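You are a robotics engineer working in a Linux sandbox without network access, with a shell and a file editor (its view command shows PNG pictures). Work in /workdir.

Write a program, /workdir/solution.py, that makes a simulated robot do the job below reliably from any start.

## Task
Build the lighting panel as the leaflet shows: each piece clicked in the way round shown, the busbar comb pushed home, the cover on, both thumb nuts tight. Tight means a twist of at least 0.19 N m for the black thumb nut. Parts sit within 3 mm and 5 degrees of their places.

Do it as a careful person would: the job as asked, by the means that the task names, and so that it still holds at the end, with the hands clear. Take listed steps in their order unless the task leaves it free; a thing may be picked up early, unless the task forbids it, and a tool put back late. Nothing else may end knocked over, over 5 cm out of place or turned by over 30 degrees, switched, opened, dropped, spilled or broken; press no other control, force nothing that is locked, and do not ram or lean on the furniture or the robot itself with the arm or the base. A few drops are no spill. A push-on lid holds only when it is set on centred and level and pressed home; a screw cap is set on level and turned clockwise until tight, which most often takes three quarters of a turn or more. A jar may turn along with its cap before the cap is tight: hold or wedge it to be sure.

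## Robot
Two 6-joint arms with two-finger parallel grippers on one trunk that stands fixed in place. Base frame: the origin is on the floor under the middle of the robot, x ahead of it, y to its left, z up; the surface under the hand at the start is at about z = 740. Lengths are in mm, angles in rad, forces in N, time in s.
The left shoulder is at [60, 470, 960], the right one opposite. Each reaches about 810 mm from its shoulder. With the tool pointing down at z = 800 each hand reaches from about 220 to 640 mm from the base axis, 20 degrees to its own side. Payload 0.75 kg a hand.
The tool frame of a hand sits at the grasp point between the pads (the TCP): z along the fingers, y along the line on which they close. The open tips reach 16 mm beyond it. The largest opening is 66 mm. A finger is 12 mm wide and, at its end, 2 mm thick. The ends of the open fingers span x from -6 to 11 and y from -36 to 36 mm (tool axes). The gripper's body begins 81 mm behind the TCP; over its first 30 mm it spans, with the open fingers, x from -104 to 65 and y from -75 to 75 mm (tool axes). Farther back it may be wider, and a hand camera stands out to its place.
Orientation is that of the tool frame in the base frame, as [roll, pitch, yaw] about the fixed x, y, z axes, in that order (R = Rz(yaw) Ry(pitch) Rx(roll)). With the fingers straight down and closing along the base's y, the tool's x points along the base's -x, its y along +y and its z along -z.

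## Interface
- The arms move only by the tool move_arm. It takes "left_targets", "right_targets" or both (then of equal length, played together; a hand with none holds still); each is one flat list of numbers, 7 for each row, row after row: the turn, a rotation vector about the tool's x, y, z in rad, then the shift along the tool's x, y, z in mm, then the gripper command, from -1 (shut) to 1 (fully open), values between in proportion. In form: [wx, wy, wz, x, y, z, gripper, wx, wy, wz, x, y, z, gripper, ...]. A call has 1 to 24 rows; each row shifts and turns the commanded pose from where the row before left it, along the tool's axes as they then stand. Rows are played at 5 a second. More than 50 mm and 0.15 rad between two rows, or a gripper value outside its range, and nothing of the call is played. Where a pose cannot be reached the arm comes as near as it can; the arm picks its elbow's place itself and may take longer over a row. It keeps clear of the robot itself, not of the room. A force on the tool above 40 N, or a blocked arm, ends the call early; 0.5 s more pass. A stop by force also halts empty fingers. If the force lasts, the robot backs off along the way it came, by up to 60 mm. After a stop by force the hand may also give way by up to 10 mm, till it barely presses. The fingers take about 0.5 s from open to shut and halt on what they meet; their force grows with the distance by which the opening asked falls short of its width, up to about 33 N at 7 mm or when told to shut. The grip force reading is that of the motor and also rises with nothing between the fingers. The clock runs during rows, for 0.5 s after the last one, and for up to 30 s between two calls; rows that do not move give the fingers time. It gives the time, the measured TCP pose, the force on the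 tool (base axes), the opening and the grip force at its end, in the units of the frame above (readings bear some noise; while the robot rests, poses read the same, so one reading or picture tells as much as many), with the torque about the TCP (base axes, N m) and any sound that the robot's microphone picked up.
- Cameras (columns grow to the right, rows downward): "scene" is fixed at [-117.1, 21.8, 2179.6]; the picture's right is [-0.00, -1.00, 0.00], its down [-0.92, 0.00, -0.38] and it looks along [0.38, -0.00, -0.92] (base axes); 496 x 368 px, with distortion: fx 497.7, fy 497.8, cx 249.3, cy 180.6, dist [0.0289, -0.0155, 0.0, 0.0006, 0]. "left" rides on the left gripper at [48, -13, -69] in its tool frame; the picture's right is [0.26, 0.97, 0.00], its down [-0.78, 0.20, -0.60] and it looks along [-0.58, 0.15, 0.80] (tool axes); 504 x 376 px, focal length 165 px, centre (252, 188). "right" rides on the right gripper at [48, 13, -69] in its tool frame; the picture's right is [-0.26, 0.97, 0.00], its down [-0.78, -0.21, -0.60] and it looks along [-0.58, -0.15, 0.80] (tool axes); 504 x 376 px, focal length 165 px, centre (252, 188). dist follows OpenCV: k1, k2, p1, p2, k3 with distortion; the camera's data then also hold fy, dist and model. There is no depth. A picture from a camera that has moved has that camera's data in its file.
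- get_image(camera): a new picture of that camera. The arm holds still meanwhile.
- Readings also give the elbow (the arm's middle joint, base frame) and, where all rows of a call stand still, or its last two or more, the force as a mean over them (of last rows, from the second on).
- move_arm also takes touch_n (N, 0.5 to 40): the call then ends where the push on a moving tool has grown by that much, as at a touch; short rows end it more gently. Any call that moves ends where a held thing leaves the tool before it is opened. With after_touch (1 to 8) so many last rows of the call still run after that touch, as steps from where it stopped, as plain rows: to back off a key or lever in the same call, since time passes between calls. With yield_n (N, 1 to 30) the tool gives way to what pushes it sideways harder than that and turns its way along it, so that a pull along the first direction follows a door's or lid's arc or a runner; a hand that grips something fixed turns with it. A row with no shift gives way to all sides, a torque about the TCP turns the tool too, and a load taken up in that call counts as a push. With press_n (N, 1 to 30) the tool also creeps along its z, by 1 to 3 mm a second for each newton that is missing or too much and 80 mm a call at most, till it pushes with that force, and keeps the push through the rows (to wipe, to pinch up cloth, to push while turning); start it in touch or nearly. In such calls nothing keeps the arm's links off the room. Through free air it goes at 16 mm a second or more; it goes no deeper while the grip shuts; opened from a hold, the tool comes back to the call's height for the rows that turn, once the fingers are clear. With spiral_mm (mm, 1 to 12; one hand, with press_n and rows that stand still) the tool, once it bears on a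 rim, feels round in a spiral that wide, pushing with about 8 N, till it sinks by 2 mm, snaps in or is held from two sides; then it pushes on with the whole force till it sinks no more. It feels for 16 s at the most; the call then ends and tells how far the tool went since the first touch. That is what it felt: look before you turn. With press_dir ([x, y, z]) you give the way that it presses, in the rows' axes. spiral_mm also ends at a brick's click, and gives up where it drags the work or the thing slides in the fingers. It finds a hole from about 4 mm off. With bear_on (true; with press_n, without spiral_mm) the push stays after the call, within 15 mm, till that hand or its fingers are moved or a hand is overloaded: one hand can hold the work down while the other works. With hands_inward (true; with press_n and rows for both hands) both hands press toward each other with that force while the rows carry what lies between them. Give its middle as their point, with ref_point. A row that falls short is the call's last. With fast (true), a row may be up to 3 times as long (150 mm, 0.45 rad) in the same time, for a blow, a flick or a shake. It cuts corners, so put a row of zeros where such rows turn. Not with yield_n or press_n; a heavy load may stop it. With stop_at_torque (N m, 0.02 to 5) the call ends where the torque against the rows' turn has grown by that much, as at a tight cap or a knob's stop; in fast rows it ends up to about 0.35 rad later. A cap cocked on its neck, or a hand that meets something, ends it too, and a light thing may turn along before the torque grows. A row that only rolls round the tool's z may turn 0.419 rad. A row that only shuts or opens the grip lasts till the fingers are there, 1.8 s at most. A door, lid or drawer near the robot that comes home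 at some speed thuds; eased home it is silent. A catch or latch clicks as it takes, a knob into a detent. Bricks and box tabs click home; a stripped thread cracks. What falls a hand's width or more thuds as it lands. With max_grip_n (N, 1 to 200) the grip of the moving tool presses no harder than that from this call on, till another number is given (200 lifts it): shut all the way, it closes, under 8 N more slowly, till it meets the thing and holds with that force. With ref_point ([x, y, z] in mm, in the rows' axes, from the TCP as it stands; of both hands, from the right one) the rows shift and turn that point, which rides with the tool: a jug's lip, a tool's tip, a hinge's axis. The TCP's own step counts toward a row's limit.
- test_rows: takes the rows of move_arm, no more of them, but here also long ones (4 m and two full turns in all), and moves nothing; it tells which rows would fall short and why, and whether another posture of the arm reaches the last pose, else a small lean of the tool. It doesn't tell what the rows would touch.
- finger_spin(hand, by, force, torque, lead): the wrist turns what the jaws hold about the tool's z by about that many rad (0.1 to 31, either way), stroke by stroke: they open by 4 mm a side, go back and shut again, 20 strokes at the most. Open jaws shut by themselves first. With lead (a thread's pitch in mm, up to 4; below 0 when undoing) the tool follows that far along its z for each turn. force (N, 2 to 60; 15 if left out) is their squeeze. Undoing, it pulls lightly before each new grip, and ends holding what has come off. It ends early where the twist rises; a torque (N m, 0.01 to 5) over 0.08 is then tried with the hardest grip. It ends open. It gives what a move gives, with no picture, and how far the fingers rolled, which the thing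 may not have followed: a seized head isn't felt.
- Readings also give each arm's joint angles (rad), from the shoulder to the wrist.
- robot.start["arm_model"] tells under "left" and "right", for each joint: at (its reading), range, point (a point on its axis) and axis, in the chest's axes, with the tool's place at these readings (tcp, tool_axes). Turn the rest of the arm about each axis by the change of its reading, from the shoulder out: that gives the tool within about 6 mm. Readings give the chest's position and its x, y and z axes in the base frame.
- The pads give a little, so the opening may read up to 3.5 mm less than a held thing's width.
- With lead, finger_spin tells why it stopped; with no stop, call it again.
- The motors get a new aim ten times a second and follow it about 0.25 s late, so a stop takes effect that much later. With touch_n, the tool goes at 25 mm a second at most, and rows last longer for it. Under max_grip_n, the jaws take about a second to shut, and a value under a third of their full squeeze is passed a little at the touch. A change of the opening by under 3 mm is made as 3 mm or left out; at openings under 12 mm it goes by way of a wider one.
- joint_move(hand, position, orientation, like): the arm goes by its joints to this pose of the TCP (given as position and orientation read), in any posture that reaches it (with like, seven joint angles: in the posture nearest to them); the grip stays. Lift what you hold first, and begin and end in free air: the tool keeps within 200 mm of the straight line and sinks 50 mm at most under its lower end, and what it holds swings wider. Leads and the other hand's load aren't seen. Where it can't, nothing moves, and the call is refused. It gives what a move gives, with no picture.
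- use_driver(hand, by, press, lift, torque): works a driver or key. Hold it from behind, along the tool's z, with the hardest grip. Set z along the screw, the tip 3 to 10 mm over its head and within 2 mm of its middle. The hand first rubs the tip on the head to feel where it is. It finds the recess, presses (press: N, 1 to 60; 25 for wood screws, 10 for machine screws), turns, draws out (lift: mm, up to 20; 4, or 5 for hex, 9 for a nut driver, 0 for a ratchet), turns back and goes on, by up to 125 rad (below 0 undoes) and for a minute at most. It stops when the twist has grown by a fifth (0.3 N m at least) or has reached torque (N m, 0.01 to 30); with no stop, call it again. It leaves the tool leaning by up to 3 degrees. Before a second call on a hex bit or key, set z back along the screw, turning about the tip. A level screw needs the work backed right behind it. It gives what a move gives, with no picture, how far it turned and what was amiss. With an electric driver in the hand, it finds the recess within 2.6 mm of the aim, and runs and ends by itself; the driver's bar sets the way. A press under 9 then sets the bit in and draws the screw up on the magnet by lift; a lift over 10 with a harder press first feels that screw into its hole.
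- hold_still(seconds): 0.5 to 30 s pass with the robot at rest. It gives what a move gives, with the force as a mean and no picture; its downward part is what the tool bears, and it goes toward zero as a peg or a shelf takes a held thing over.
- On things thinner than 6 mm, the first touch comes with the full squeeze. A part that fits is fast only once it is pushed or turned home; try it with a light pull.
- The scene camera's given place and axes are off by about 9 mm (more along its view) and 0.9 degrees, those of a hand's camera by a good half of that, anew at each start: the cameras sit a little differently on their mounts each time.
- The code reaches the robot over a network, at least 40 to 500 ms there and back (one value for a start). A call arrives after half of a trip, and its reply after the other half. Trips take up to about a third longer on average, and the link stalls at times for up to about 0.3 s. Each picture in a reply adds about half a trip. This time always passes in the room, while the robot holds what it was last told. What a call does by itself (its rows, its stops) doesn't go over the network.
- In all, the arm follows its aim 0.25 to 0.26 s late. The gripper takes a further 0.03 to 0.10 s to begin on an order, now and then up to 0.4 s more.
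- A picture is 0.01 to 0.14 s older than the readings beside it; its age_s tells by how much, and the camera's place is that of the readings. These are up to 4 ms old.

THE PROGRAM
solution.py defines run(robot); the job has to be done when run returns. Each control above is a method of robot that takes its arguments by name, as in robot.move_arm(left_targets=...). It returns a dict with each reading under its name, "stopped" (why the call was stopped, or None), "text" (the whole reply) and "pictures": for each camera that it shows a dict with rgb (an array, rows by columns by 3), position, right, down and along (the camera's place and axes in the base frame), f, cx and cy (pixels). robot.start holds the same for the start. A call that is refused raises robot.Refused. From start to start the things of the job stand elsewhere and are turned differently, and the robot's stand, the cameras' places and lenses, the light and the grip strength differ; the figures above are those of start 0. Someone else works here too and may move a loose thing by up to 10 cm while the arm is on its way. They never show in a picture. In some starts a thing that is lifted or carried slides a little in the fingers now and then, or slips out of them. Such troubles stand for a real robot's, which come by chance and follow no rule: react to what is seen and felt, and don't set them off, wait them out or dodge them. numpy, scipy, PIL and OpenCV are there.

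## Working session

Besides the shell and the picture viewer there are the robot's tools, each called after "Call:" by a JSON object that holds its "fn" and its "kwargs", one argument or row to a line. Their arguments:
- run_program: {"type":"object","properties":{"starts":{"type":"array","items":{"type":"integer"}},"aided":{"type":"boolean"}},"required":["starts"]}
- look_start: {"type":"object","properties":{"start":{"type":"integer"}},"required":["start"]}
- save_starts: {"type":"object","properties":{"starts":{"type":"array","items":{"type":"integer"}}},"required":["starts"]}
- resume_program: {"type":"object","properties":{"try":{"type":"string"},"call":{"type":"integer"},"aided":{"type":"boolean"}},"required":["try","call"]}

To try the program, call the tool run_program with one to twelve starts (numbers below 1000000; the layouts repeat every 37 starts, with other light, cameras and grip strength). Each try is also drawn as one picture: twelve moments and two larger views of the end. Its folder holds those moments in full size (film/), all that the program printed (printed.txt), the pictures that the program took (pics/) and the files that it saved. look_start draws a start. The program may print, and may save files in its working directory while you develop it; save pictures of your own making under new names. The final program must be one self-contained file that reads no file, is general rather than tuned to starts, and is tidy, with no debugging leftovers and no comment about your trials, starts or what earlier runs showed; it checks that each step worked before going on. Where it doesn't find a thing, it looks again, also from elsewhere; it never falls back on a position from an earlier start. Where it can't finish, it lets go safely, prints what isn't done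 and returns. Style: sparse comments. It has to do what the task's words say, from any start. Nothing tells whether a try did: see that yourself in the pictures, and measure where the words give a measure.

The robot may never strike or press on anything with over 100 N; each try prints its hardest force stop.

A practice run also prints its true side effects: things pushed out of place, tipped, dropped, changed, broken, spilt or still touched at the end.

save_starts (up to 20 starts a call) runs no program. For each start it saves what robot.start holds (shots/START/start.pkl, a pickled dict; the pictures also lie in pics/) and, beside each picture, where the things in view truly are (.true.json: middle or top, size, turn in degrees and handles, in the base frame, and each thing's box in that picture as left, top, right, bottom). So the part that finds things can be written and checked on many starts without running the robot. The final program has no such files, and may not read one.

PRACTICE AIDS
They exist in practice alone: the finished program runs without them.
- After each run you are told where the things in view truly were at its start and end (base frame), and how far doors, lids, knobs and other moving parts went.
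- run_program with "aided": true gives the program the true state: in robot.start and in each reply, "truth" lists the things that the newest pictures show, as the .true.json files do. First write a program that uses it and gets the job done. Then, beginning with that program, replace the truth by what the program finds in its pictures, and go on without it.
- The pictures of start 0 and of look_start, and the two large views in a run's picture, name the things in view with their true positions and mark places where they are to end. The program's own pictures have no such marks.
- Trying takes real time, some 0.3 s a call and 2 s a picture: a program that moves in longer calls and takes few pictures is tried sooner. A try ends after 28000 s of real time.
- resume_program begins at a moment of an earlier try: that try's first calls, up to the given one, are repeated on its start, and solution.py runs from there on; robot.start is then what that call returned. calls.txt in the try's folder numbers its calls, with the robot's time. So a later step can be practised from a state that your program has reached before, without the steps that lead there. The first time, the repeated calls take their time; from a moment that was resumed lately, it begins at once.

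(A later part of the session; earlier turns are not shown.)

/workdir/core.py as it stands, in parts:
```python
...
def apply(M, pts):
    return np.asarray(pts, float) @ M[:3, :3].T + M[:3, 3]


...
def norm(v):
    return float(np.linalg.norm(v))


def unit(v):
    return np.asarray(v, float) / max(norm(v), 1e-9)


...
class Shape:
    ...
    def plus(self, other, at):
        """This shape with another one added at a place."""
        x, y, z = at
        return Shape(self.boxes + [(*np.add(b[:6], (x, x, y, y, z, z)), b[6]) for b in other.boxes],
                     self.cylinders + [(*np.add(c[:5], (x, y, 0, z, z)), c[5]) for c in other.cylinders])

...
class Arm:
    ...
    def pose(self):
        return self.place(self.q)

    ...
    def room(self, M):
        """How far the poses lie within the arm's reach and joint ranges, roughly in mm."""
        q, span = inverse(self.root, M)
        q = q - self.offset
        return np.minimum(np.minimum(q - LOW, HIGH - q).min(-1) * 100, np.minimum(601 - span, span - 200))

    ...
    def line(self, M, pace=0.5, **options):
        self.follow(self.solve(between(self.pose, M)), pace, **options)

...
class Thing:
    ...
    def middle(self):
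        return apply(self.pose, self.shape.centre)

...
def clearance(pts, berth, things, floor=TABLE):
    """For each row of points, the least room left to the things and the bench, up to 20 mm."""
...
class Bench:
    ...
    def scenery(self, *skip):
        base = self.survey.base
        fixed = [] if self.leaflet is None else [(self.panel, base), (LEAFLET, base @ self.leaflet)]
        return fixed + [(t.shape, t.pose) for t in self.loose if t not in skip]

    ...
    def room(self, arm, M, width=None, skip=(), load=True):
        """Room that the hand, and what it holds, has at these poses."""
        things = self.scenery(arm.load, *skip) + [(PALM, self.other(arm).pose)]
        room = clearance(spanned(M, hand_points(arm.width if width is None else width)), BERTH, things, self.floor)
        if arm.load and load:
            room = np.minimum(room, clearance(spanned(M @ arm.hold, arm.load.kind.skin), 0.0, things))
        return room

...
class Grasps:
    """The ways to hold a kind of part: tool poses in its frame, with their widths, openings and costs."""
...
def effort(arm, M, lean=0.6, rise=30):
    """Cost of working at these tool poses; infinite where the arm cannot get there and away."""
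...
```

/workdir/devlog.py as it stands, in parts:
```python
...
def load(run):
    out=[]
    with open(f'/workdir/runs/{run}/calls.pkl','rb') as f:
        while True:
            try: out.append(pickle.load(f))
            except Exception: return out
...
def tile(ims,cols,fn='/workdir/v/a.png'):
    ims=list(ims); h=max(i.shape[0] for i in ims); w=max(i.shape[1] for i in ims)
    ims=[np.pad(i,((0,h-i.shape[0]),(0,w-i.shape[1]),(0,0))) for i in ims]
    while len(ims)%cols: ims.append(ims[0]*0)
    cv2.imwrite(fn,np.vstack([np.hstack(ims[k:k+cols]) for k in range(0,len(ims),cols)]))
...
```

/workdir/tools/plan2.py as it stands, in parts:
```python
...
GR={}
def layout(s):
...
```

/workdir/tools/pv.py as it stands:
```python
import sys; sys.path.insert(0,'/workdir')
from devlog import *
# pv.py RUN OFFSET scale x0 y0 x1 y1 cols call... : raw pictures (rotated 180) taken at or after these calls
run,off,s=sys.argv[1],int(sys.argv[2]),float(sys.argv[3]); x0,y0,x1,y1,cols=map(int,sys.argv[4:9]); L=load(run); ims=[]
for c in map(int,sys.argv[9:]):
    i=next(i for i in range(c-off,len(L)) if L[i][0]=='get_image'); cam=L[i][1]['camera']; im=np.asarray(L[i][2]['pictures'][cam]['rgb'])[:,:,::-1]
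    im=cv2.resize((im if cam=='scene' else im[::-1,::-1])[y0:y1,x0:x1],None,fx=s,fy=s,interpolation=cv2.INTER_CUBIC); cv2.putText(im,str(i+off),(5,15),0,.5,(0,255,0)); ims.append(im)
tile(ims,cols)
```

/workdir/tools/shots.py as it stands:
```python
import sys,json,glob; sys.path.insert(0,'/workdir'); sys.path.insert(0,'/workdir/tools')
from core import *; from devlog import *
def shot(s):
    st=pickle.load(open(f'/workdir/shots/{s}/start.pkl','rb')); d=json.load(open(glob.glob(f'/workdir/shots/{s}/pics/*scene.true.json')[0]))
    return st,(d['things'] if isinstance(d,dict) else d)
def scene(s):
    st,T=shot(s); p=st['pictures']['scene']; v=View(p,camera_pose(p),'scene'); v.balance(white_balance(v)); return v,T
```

View /workdir/v/a.png

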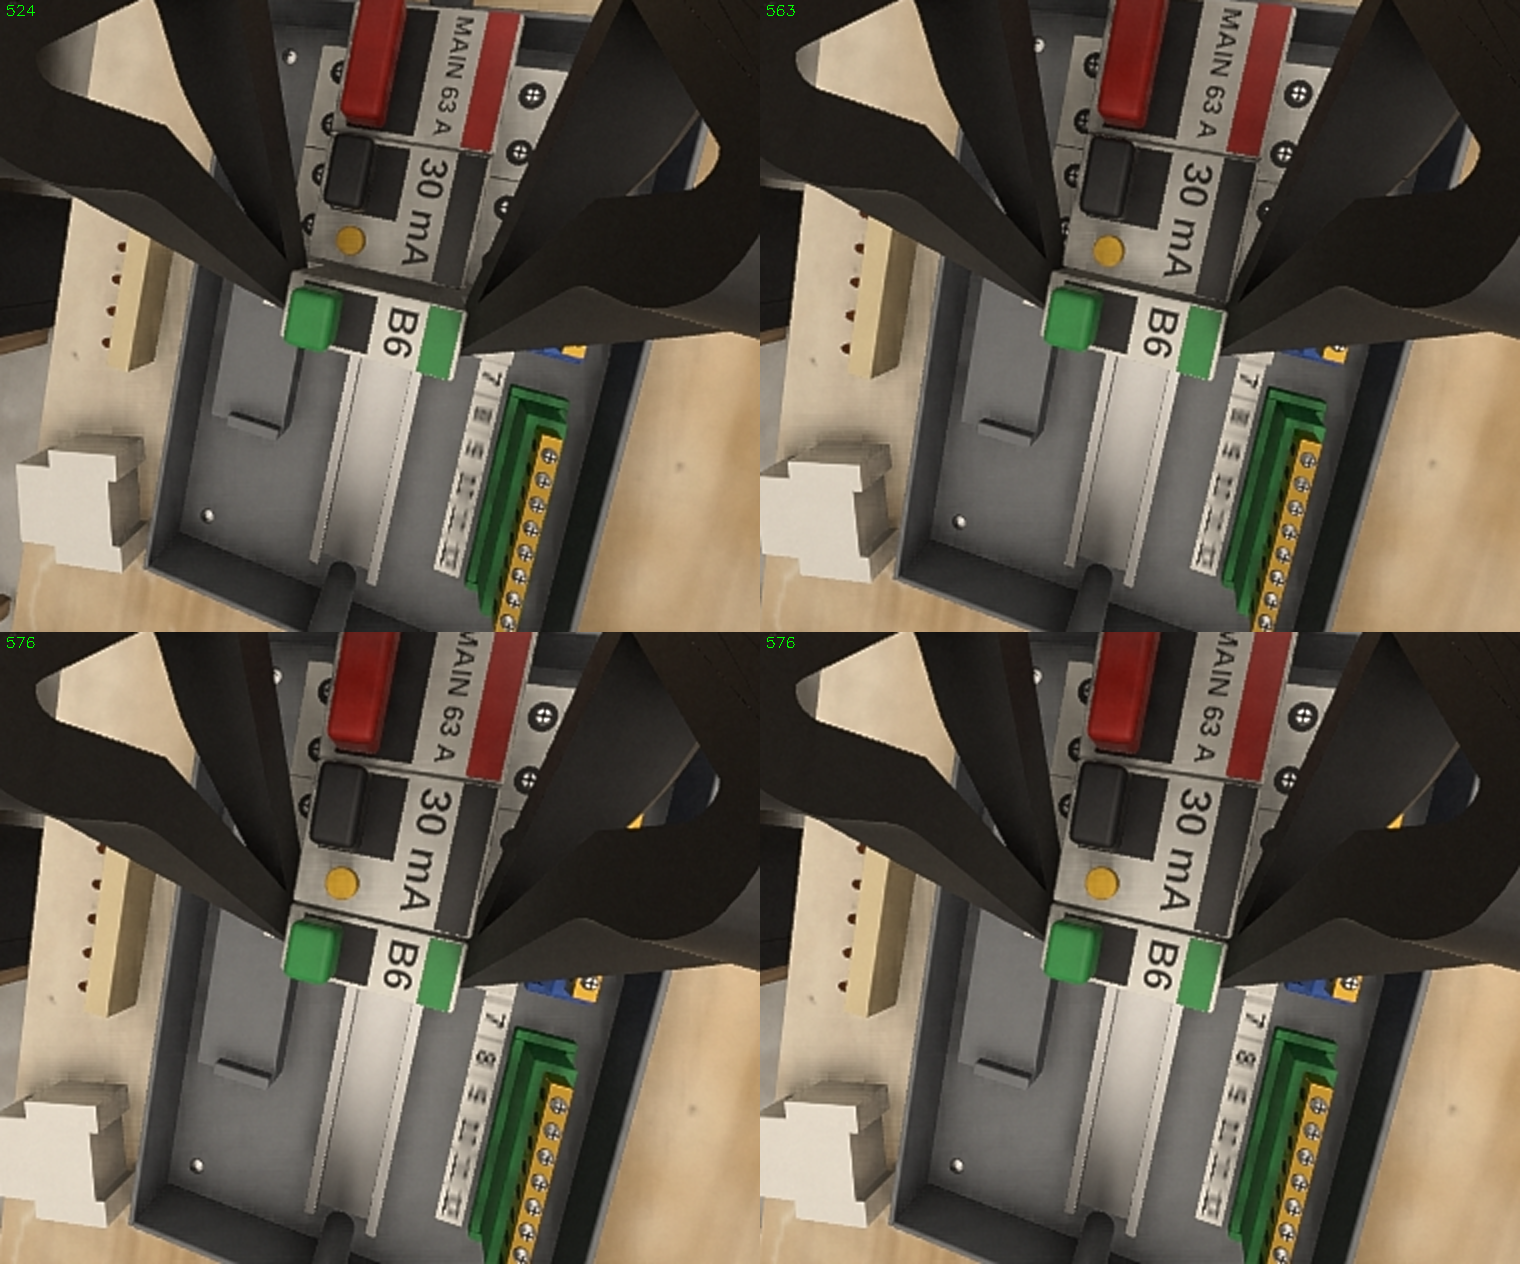

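```bash
cd /workdir
cat > tools/plan3.py <<'EOF'
from plan2 import *
def top(b,th,s,i):
    im=np.full((300,300,3),255,np.uint8); c=th.middle
    for sh,p in b.scenery():
        h=cv2.convexHull(np.int32(150-(apply(p,sh.corners)-c)[:,1::-1]*.8)); cv2.polylines(im,[h],1,(0,0,255) if p is th.pose else (0,0,0))
    for a in b.arms.values(): cv2.line(im,(150,150),tuple(np.int32(150-unit(a.root-c)[1::-1]*60).tolist()),(0,180,0))
    cv2.putText(im,f'{s}:{i} {th.kind.name[-12:]}',(3,14),0,.5,(255,0,0)); return im
ims=[]
for a in sys.argv[1:]:
    s,i=map(int,a.split(':')); b=layout(s)
    for kind,at in STEPS[:i]:
        th=min([t for t in b.loose if t.kind is kind],key=lambda t:min(norm(a.root-t.middle) for a in b.arms.values())); b.loose.remove(th); b.panel=b.panel.plus(kind.shape,at)
    kind=STEPS[i][0]; g=GR[kind]=GR.get(kind) or Grasps(kind)
    for th in [t for t in b.loose if t.kind is kind]:
        arm=min(b.arms.values(),key=lambda a:norm(a.root-th.middle)); d=th.middle-arm.root
        P=[th.pose@t for t in (kind.turns if kind is NUT else [np.eye(4)])]
        M=np.concatenate([p@g.pose for p in P]); pts=np.concatenate([apply(p,g.hand) for p in P]); tab=clearance(pts,BERTH,[]); al=clearance(pts,BERTH,b.scenery(th)); e=np.isfinite(effort(arm,M)); r=arm.room(M)
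        print(a,kind.name[-8:],th.middle[:2].round(),'dist %.0f'%norm(d[:2]),(np.arccos(np.abs(th.pose[:3,:3].T@unit(d*[1,1,0])))/DEG).round(),'table',(tab>.9).sum(),'free',(al>.9).sum(),'reach&table',(e&(tab>.9)).sum(),'room %.0f'%r[tab>.9].max(),'clear %.1f'%al[e].max(initial=-99),'maxtilt %.0f'%(np.arccos(-M[tab>.9,2,2].max())/DEG))
        ims.append(top(b,th,s,i))
tile(ims,6)
EOF
cd tools && python plan3.py 0:11 0:15 2:0 2:12 3:1 3:9 7:0 8:9 10:2 12:1 16:11 17:9 18:9 18:11 18:12 21:15 22:0 22:12 23:1 23:2 25:2 26:1 28:15 29:0 29:13 29:15 30:15 33:10 34:12 34:15 35:10 35:15 36:1
```

```text
0:11 end stop [636. -68.] dist 702 [90.  3. 87.] table 30 free 13 reach&table 0 room -10 clear -99.0 maxtilt 50
0:15 humb nut [ 766. -360.] dist 715 [66. 24. 90.] table 816 free 816 reach&table 0 room 4 clear -99.0 maxtilt 50
2:0 tral bar [724. 515.] dist 666 [74. 90. 16.] table 48 free 48 reach&table 0 room -41 clear -99.0 maxtilt 45
2:12 bar comb [279.  20.] dist 500 [39. 51. 90.] table 16 free 0 reach&table 13 room 47 clear -0.4 maxtilt 40
3:1 arth bar [707. 422.] dist 649 [84. 90.  6.] table 48 free 38 reach&table 0 room -44 clear -99.0 maxtilt 45
3:9 e switch [603. -18.] dist 707 [90. 51. 39.] table 45 free 29 reach&table 0 room -13 clear -99.0 maxtilt 50
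7:0 tral bar [612.  94.] dist 668 [62. 90. 28.] table 48 free 44 reach&table 0 room -24 clear -99.0 maxtilt 45
8:9 e switch [627. -79.] dist 689 [90.  7. 83.] table 45 free 23 reach&table 2 room 17 clear -0.8 maxtilt 50
10:2 n switch [ 492. -153.] dist 536 [90. 23. 67.] table 45 free 0 reach&table 23 room 42 clear -3.0 maxtilt 50
12:1 arth bar [722. 526.] dist 664 [80. 90. 10.] table 48 free 44 reach&table 0 room -53 clear -99.0 maxtilt 45
16:11 end stop [553.  21.] dist 667 [90. 37. 53.] table 30 free 5 reach&table 0 room 2 clear -99.0 maxtilt 50
17:9 e switch [ 595. -148.] dist 624 [90. 75. 15.] table 45 free 43 reach&table 0 room 0 clear -99.0 maxtilt 50
18:9 e switch [633. 176.] dist 644 [90. 68. 22.] table 45 free 28 reach&table 0 room -2 clear -99.0 maxtilt 50
18:11 end stop [632.  37.] dist 717 [90. 46. 44.] table 30 free 22 reach&table 0 room -30 clear -99.0 maxtilt 50
18:12 bar comb [361. -76.] dist 496 [65. 25. 90.] table 16 free 0 reach&table 16 room 47 clear -0.4 maxtilt 40
21:15 humb nut [574.  -3.] dist 694 [16. 74. 90.] table 816 free 308 reach&table 14 room 10 clear -4.1 maxtilt 50
22:0 tral bar [632. 153.] dist 654 [58. 90. 32.] table 48 free 47 reach&table 0 room -5 clear -99.0 maxtilt 45
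22:12 bar comb [562. -32.] dist 666 [89.  1. 90.] table 16 free 14 reach&table 0 room -71 clear -99.0 maxtilt 40
23:1 arth bar [656. 573.] dist 605 [74. 90. 16.] table 48 free 48 reach&table 0 room 3 clear -99.0 maxtilt 45
23:2 n switch [ 705. -172.] dist 711 [90. 49. 41.] table 45 free 41 reach&table 0 room -11 clear -99.0 maxtilt 50
25:2 n switch [ 704. -150.] dist 719 [90. 53. 37.] table 45 free 37 reach&table 0 room -28 clear -99.0 maxtilt 50
26:1 arth bar [682. 351.] dist 633 [57. 90. 33.] table 48 free 26 reach&table 6 room 8 clear -9.1 maxtilt 45
28:15 humb nut [608. -35.] dist 700 [60. 30. 90.] table 816 free 2 reach&table 10 room 9 clear -6.9 maxtilt 50
29:0 tral bar [638. 186.] dist 644 [68. 90. 22.] table 48 free 44 reach&table 0 room -21 clear -99.0 maxtilt 45
29:13 el cover [649. 611.] dist 606 [83.  7. 90.] table 44 free 44 reach&table 0 room -57 clear -99.0 maxtilt 50
29:15 humb nut [649.  48.] dist 725 [75. 15. 90.] table 816 free 542 reach&table 0 room 1 clear -99.0 maxtilt 50
30:15 humb nut [ 744. -279.] dist 710 [35. 55. 90.] table 816 free 778 reach&table 0 room 4 clear -36.3 maxtilt 50
33:10 ng piece [582.  12.] dist 694 [90. 27. 63.] table 32 free 24 reach&table 4 room 16 clear -0.6 maxtilt 50
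34:12 bar comb [594. 106.] dist 646 [54. 36. 90.] table 16 free 0 reach&table 0 room 1 clear -99.0 maxtilt 40
34:15 humb nut [605. -17.] dist 709 [ 4. 86. 90.] table 816 free 10 reach&table 2 room 5 clear -6.0 maxtilt 50
35:10 ng piece [590. 146.] dist 621 [90.  1. 89.] table 32 free 12 reach&table 1 room 16 clear -8.7 maxtilt 50
35:15 humb nut [616. -20.] dist 715 [76. 14. 90.] table 816 free 72 reach&table 0 room 3 clear -99.0 maxtilt 50
36:1 arth bar [662. 210.] dist 656 [84. 90.  6.] table 48 free 20 reach&table 0 room -52 clear -99.0 maxtilt 45
```

View /workdir/v/a.png

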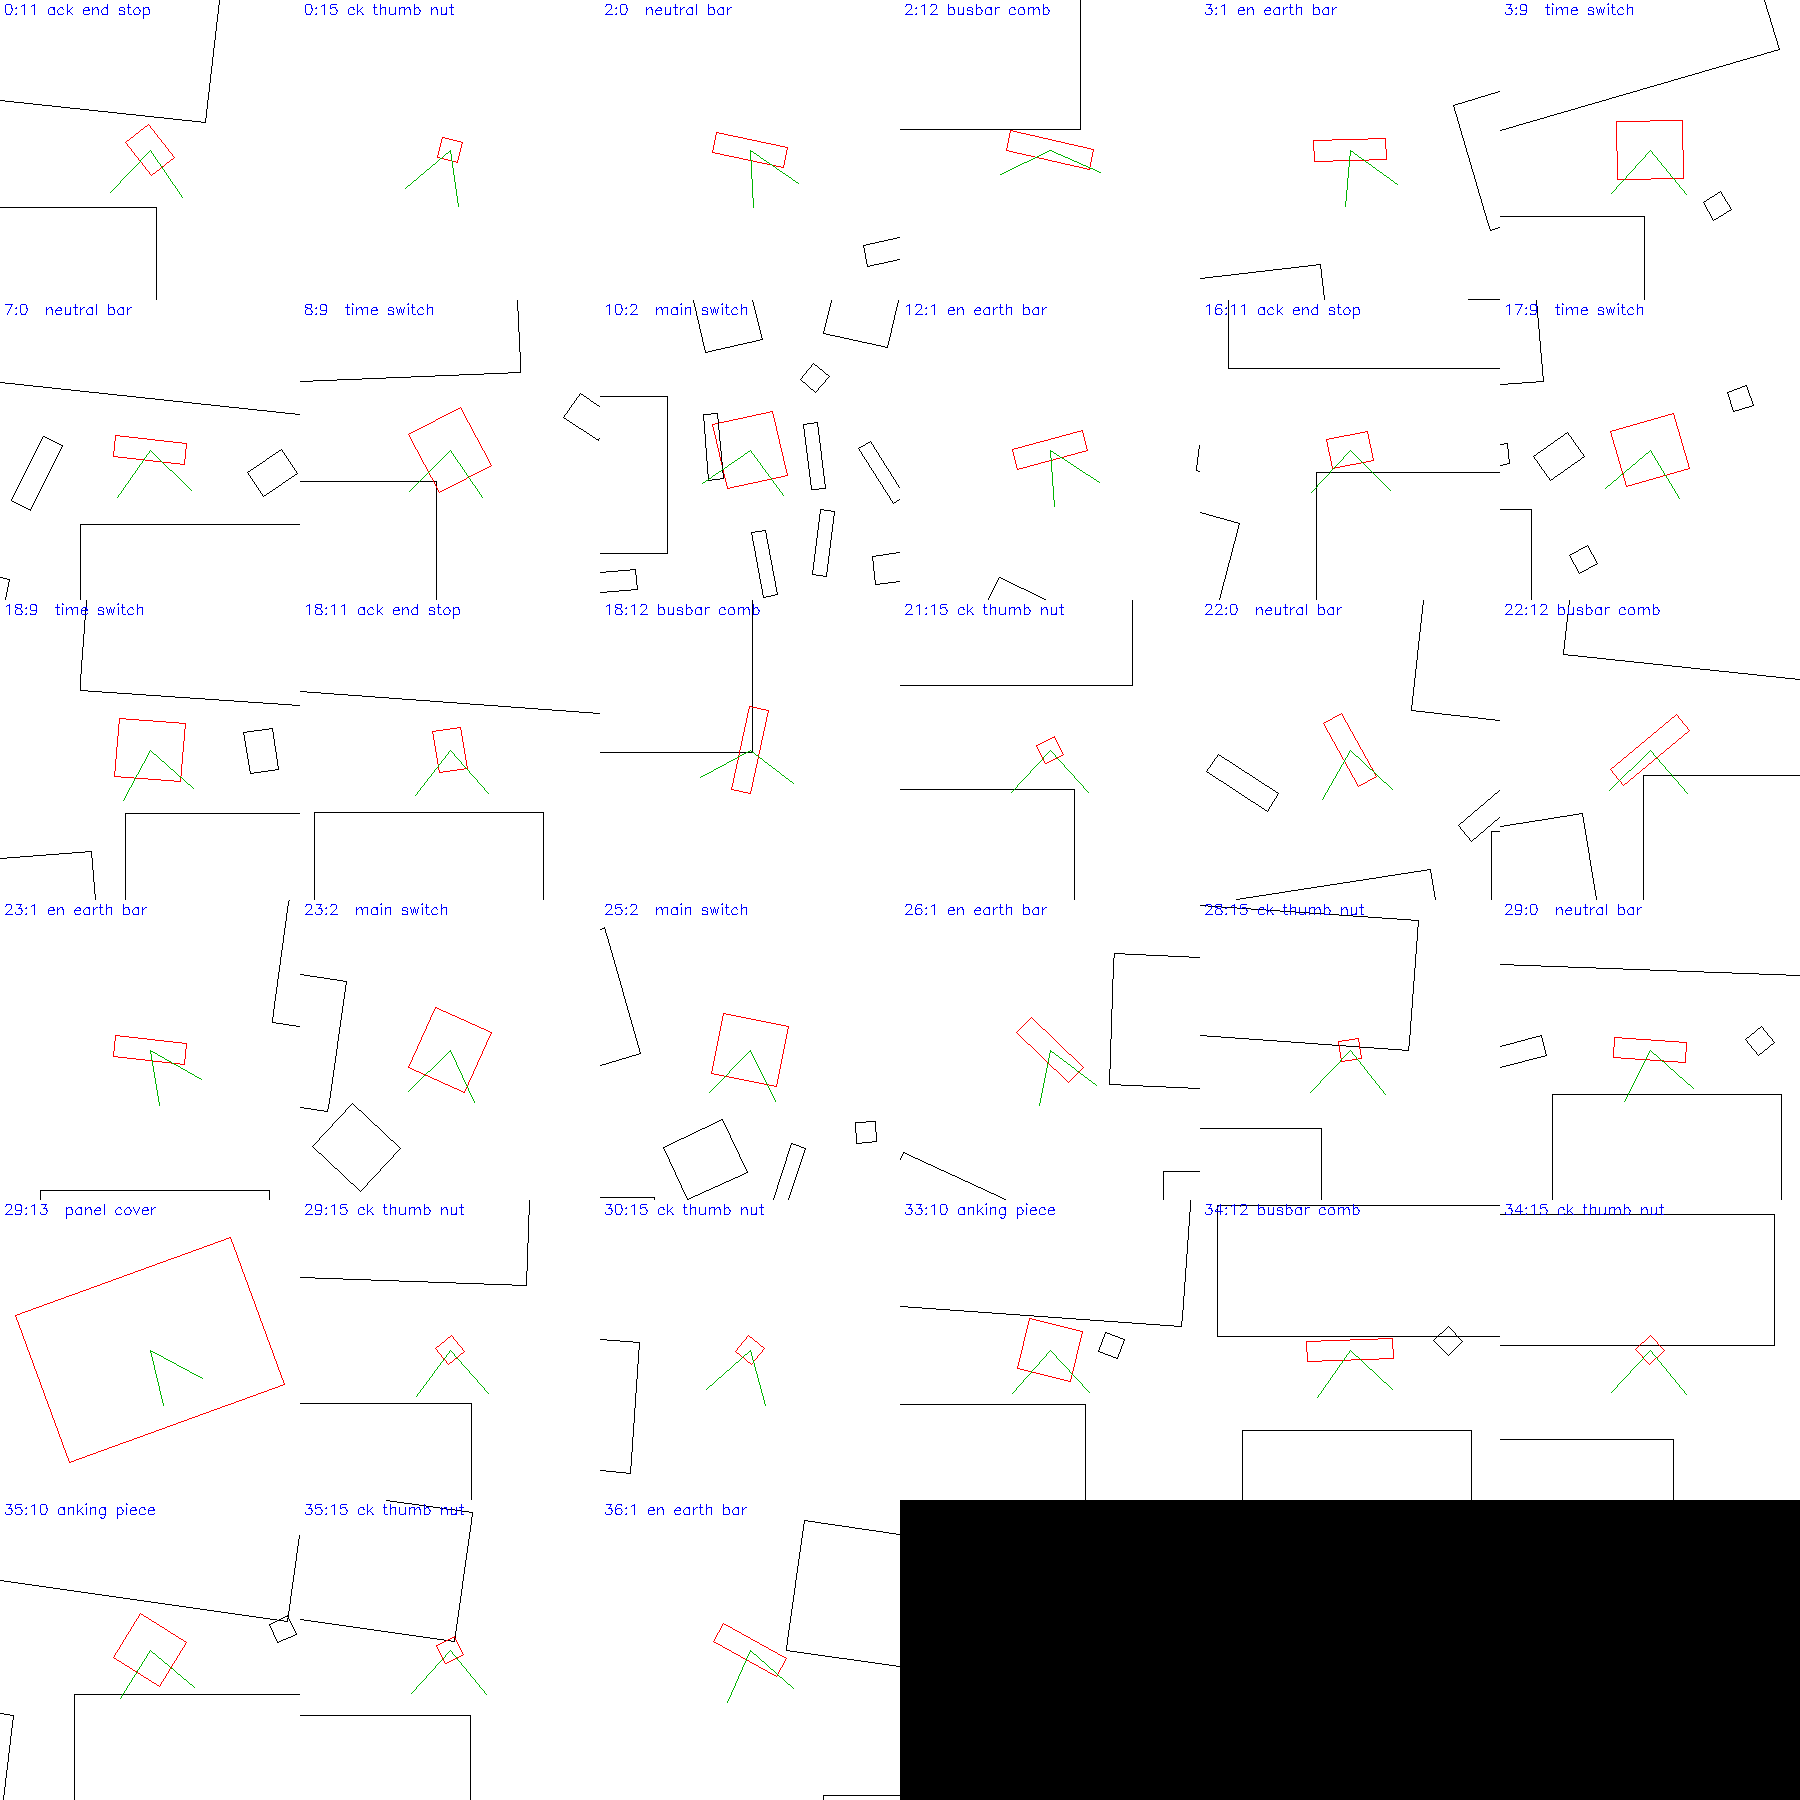

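```bash
cd /workdir && python - <<'EOF'
import pickle,json,glob
st=pickle.load(open('shots/0/start.pkl','rb'))
m=st['arm_model']['left']
for j in (m['joints'] if 'joints' in m else m): print(j if not isinstance(j,str) else (j,m[j]))
names=set()
for f in glob.glob('shots/*/pics/*.true.json'):
    d=json.load(open(f)); d=d['things'] if isinstance(d,dict) else d
    names|={t['name'] for t in d}
print(names)
EOF
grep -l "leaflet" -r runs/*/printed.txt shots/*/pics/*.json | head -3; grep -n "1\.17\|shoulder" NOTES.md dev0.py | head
```

```text
('at', [0.93427, 0.42987, 0.0, 1.10008, 0.00175, 1.63363, 0.92782])
('range', [[-3.05433, 3.05433], [-1.81514, 1.22173], [0.0, 0.0], [0.03491, 3.10669], [-3.05433, 3.05433], [-1.8326, 2.19911], [-3.05433, 3.05433]])
('point', [[60.0, 470.0, -48.1], [60.0, 470.0, 0.0], [60.0, 470.0, 0.0], [166.5, 325.9, 247.9], [285.3, 165.3, 256.1], [344.7, 84.9, 260.2], [343.2, 86.6, 155.4]])
('axis', [[0.0, 0.0, -1.0], [0.8041, 0.5945, 0.0], [0.0, 0.0, 0.0], [0.8041, 0.5945, 0.0], [-0.594, 0.8035, -0.0409], [0.8042, 0.5944, -0.0018], [0.0145, -0.0166, 0.9998]])
('slides', [False, False, False, False, False, False, False])
('tcp', [341.9, 88.2, 60.5])
('tool_axes', [[-0.9999, 0.0055, 0.0138], [0.0057, 0.9998, 0.0165], [-0.0137, 0.0166, -0.9998]])
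{'grey time switch', 'blue breaker', 'yellow breaker', 'red main switch', 'white blanking piece', 'busbar comb', 'green breaker', 'blue neutral bar', 'green earth bar', 'black earth leakage trip', 'black end stop', 'white panel cover', 'black thumb nut'}
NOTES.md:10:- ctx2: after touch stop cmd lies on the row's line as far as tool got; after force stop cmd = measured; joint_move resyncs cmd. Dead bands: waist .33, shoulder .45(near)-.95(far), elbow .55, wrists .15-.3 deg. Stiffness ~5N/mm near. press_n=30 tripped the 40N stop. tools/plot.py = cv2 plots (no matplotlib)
```

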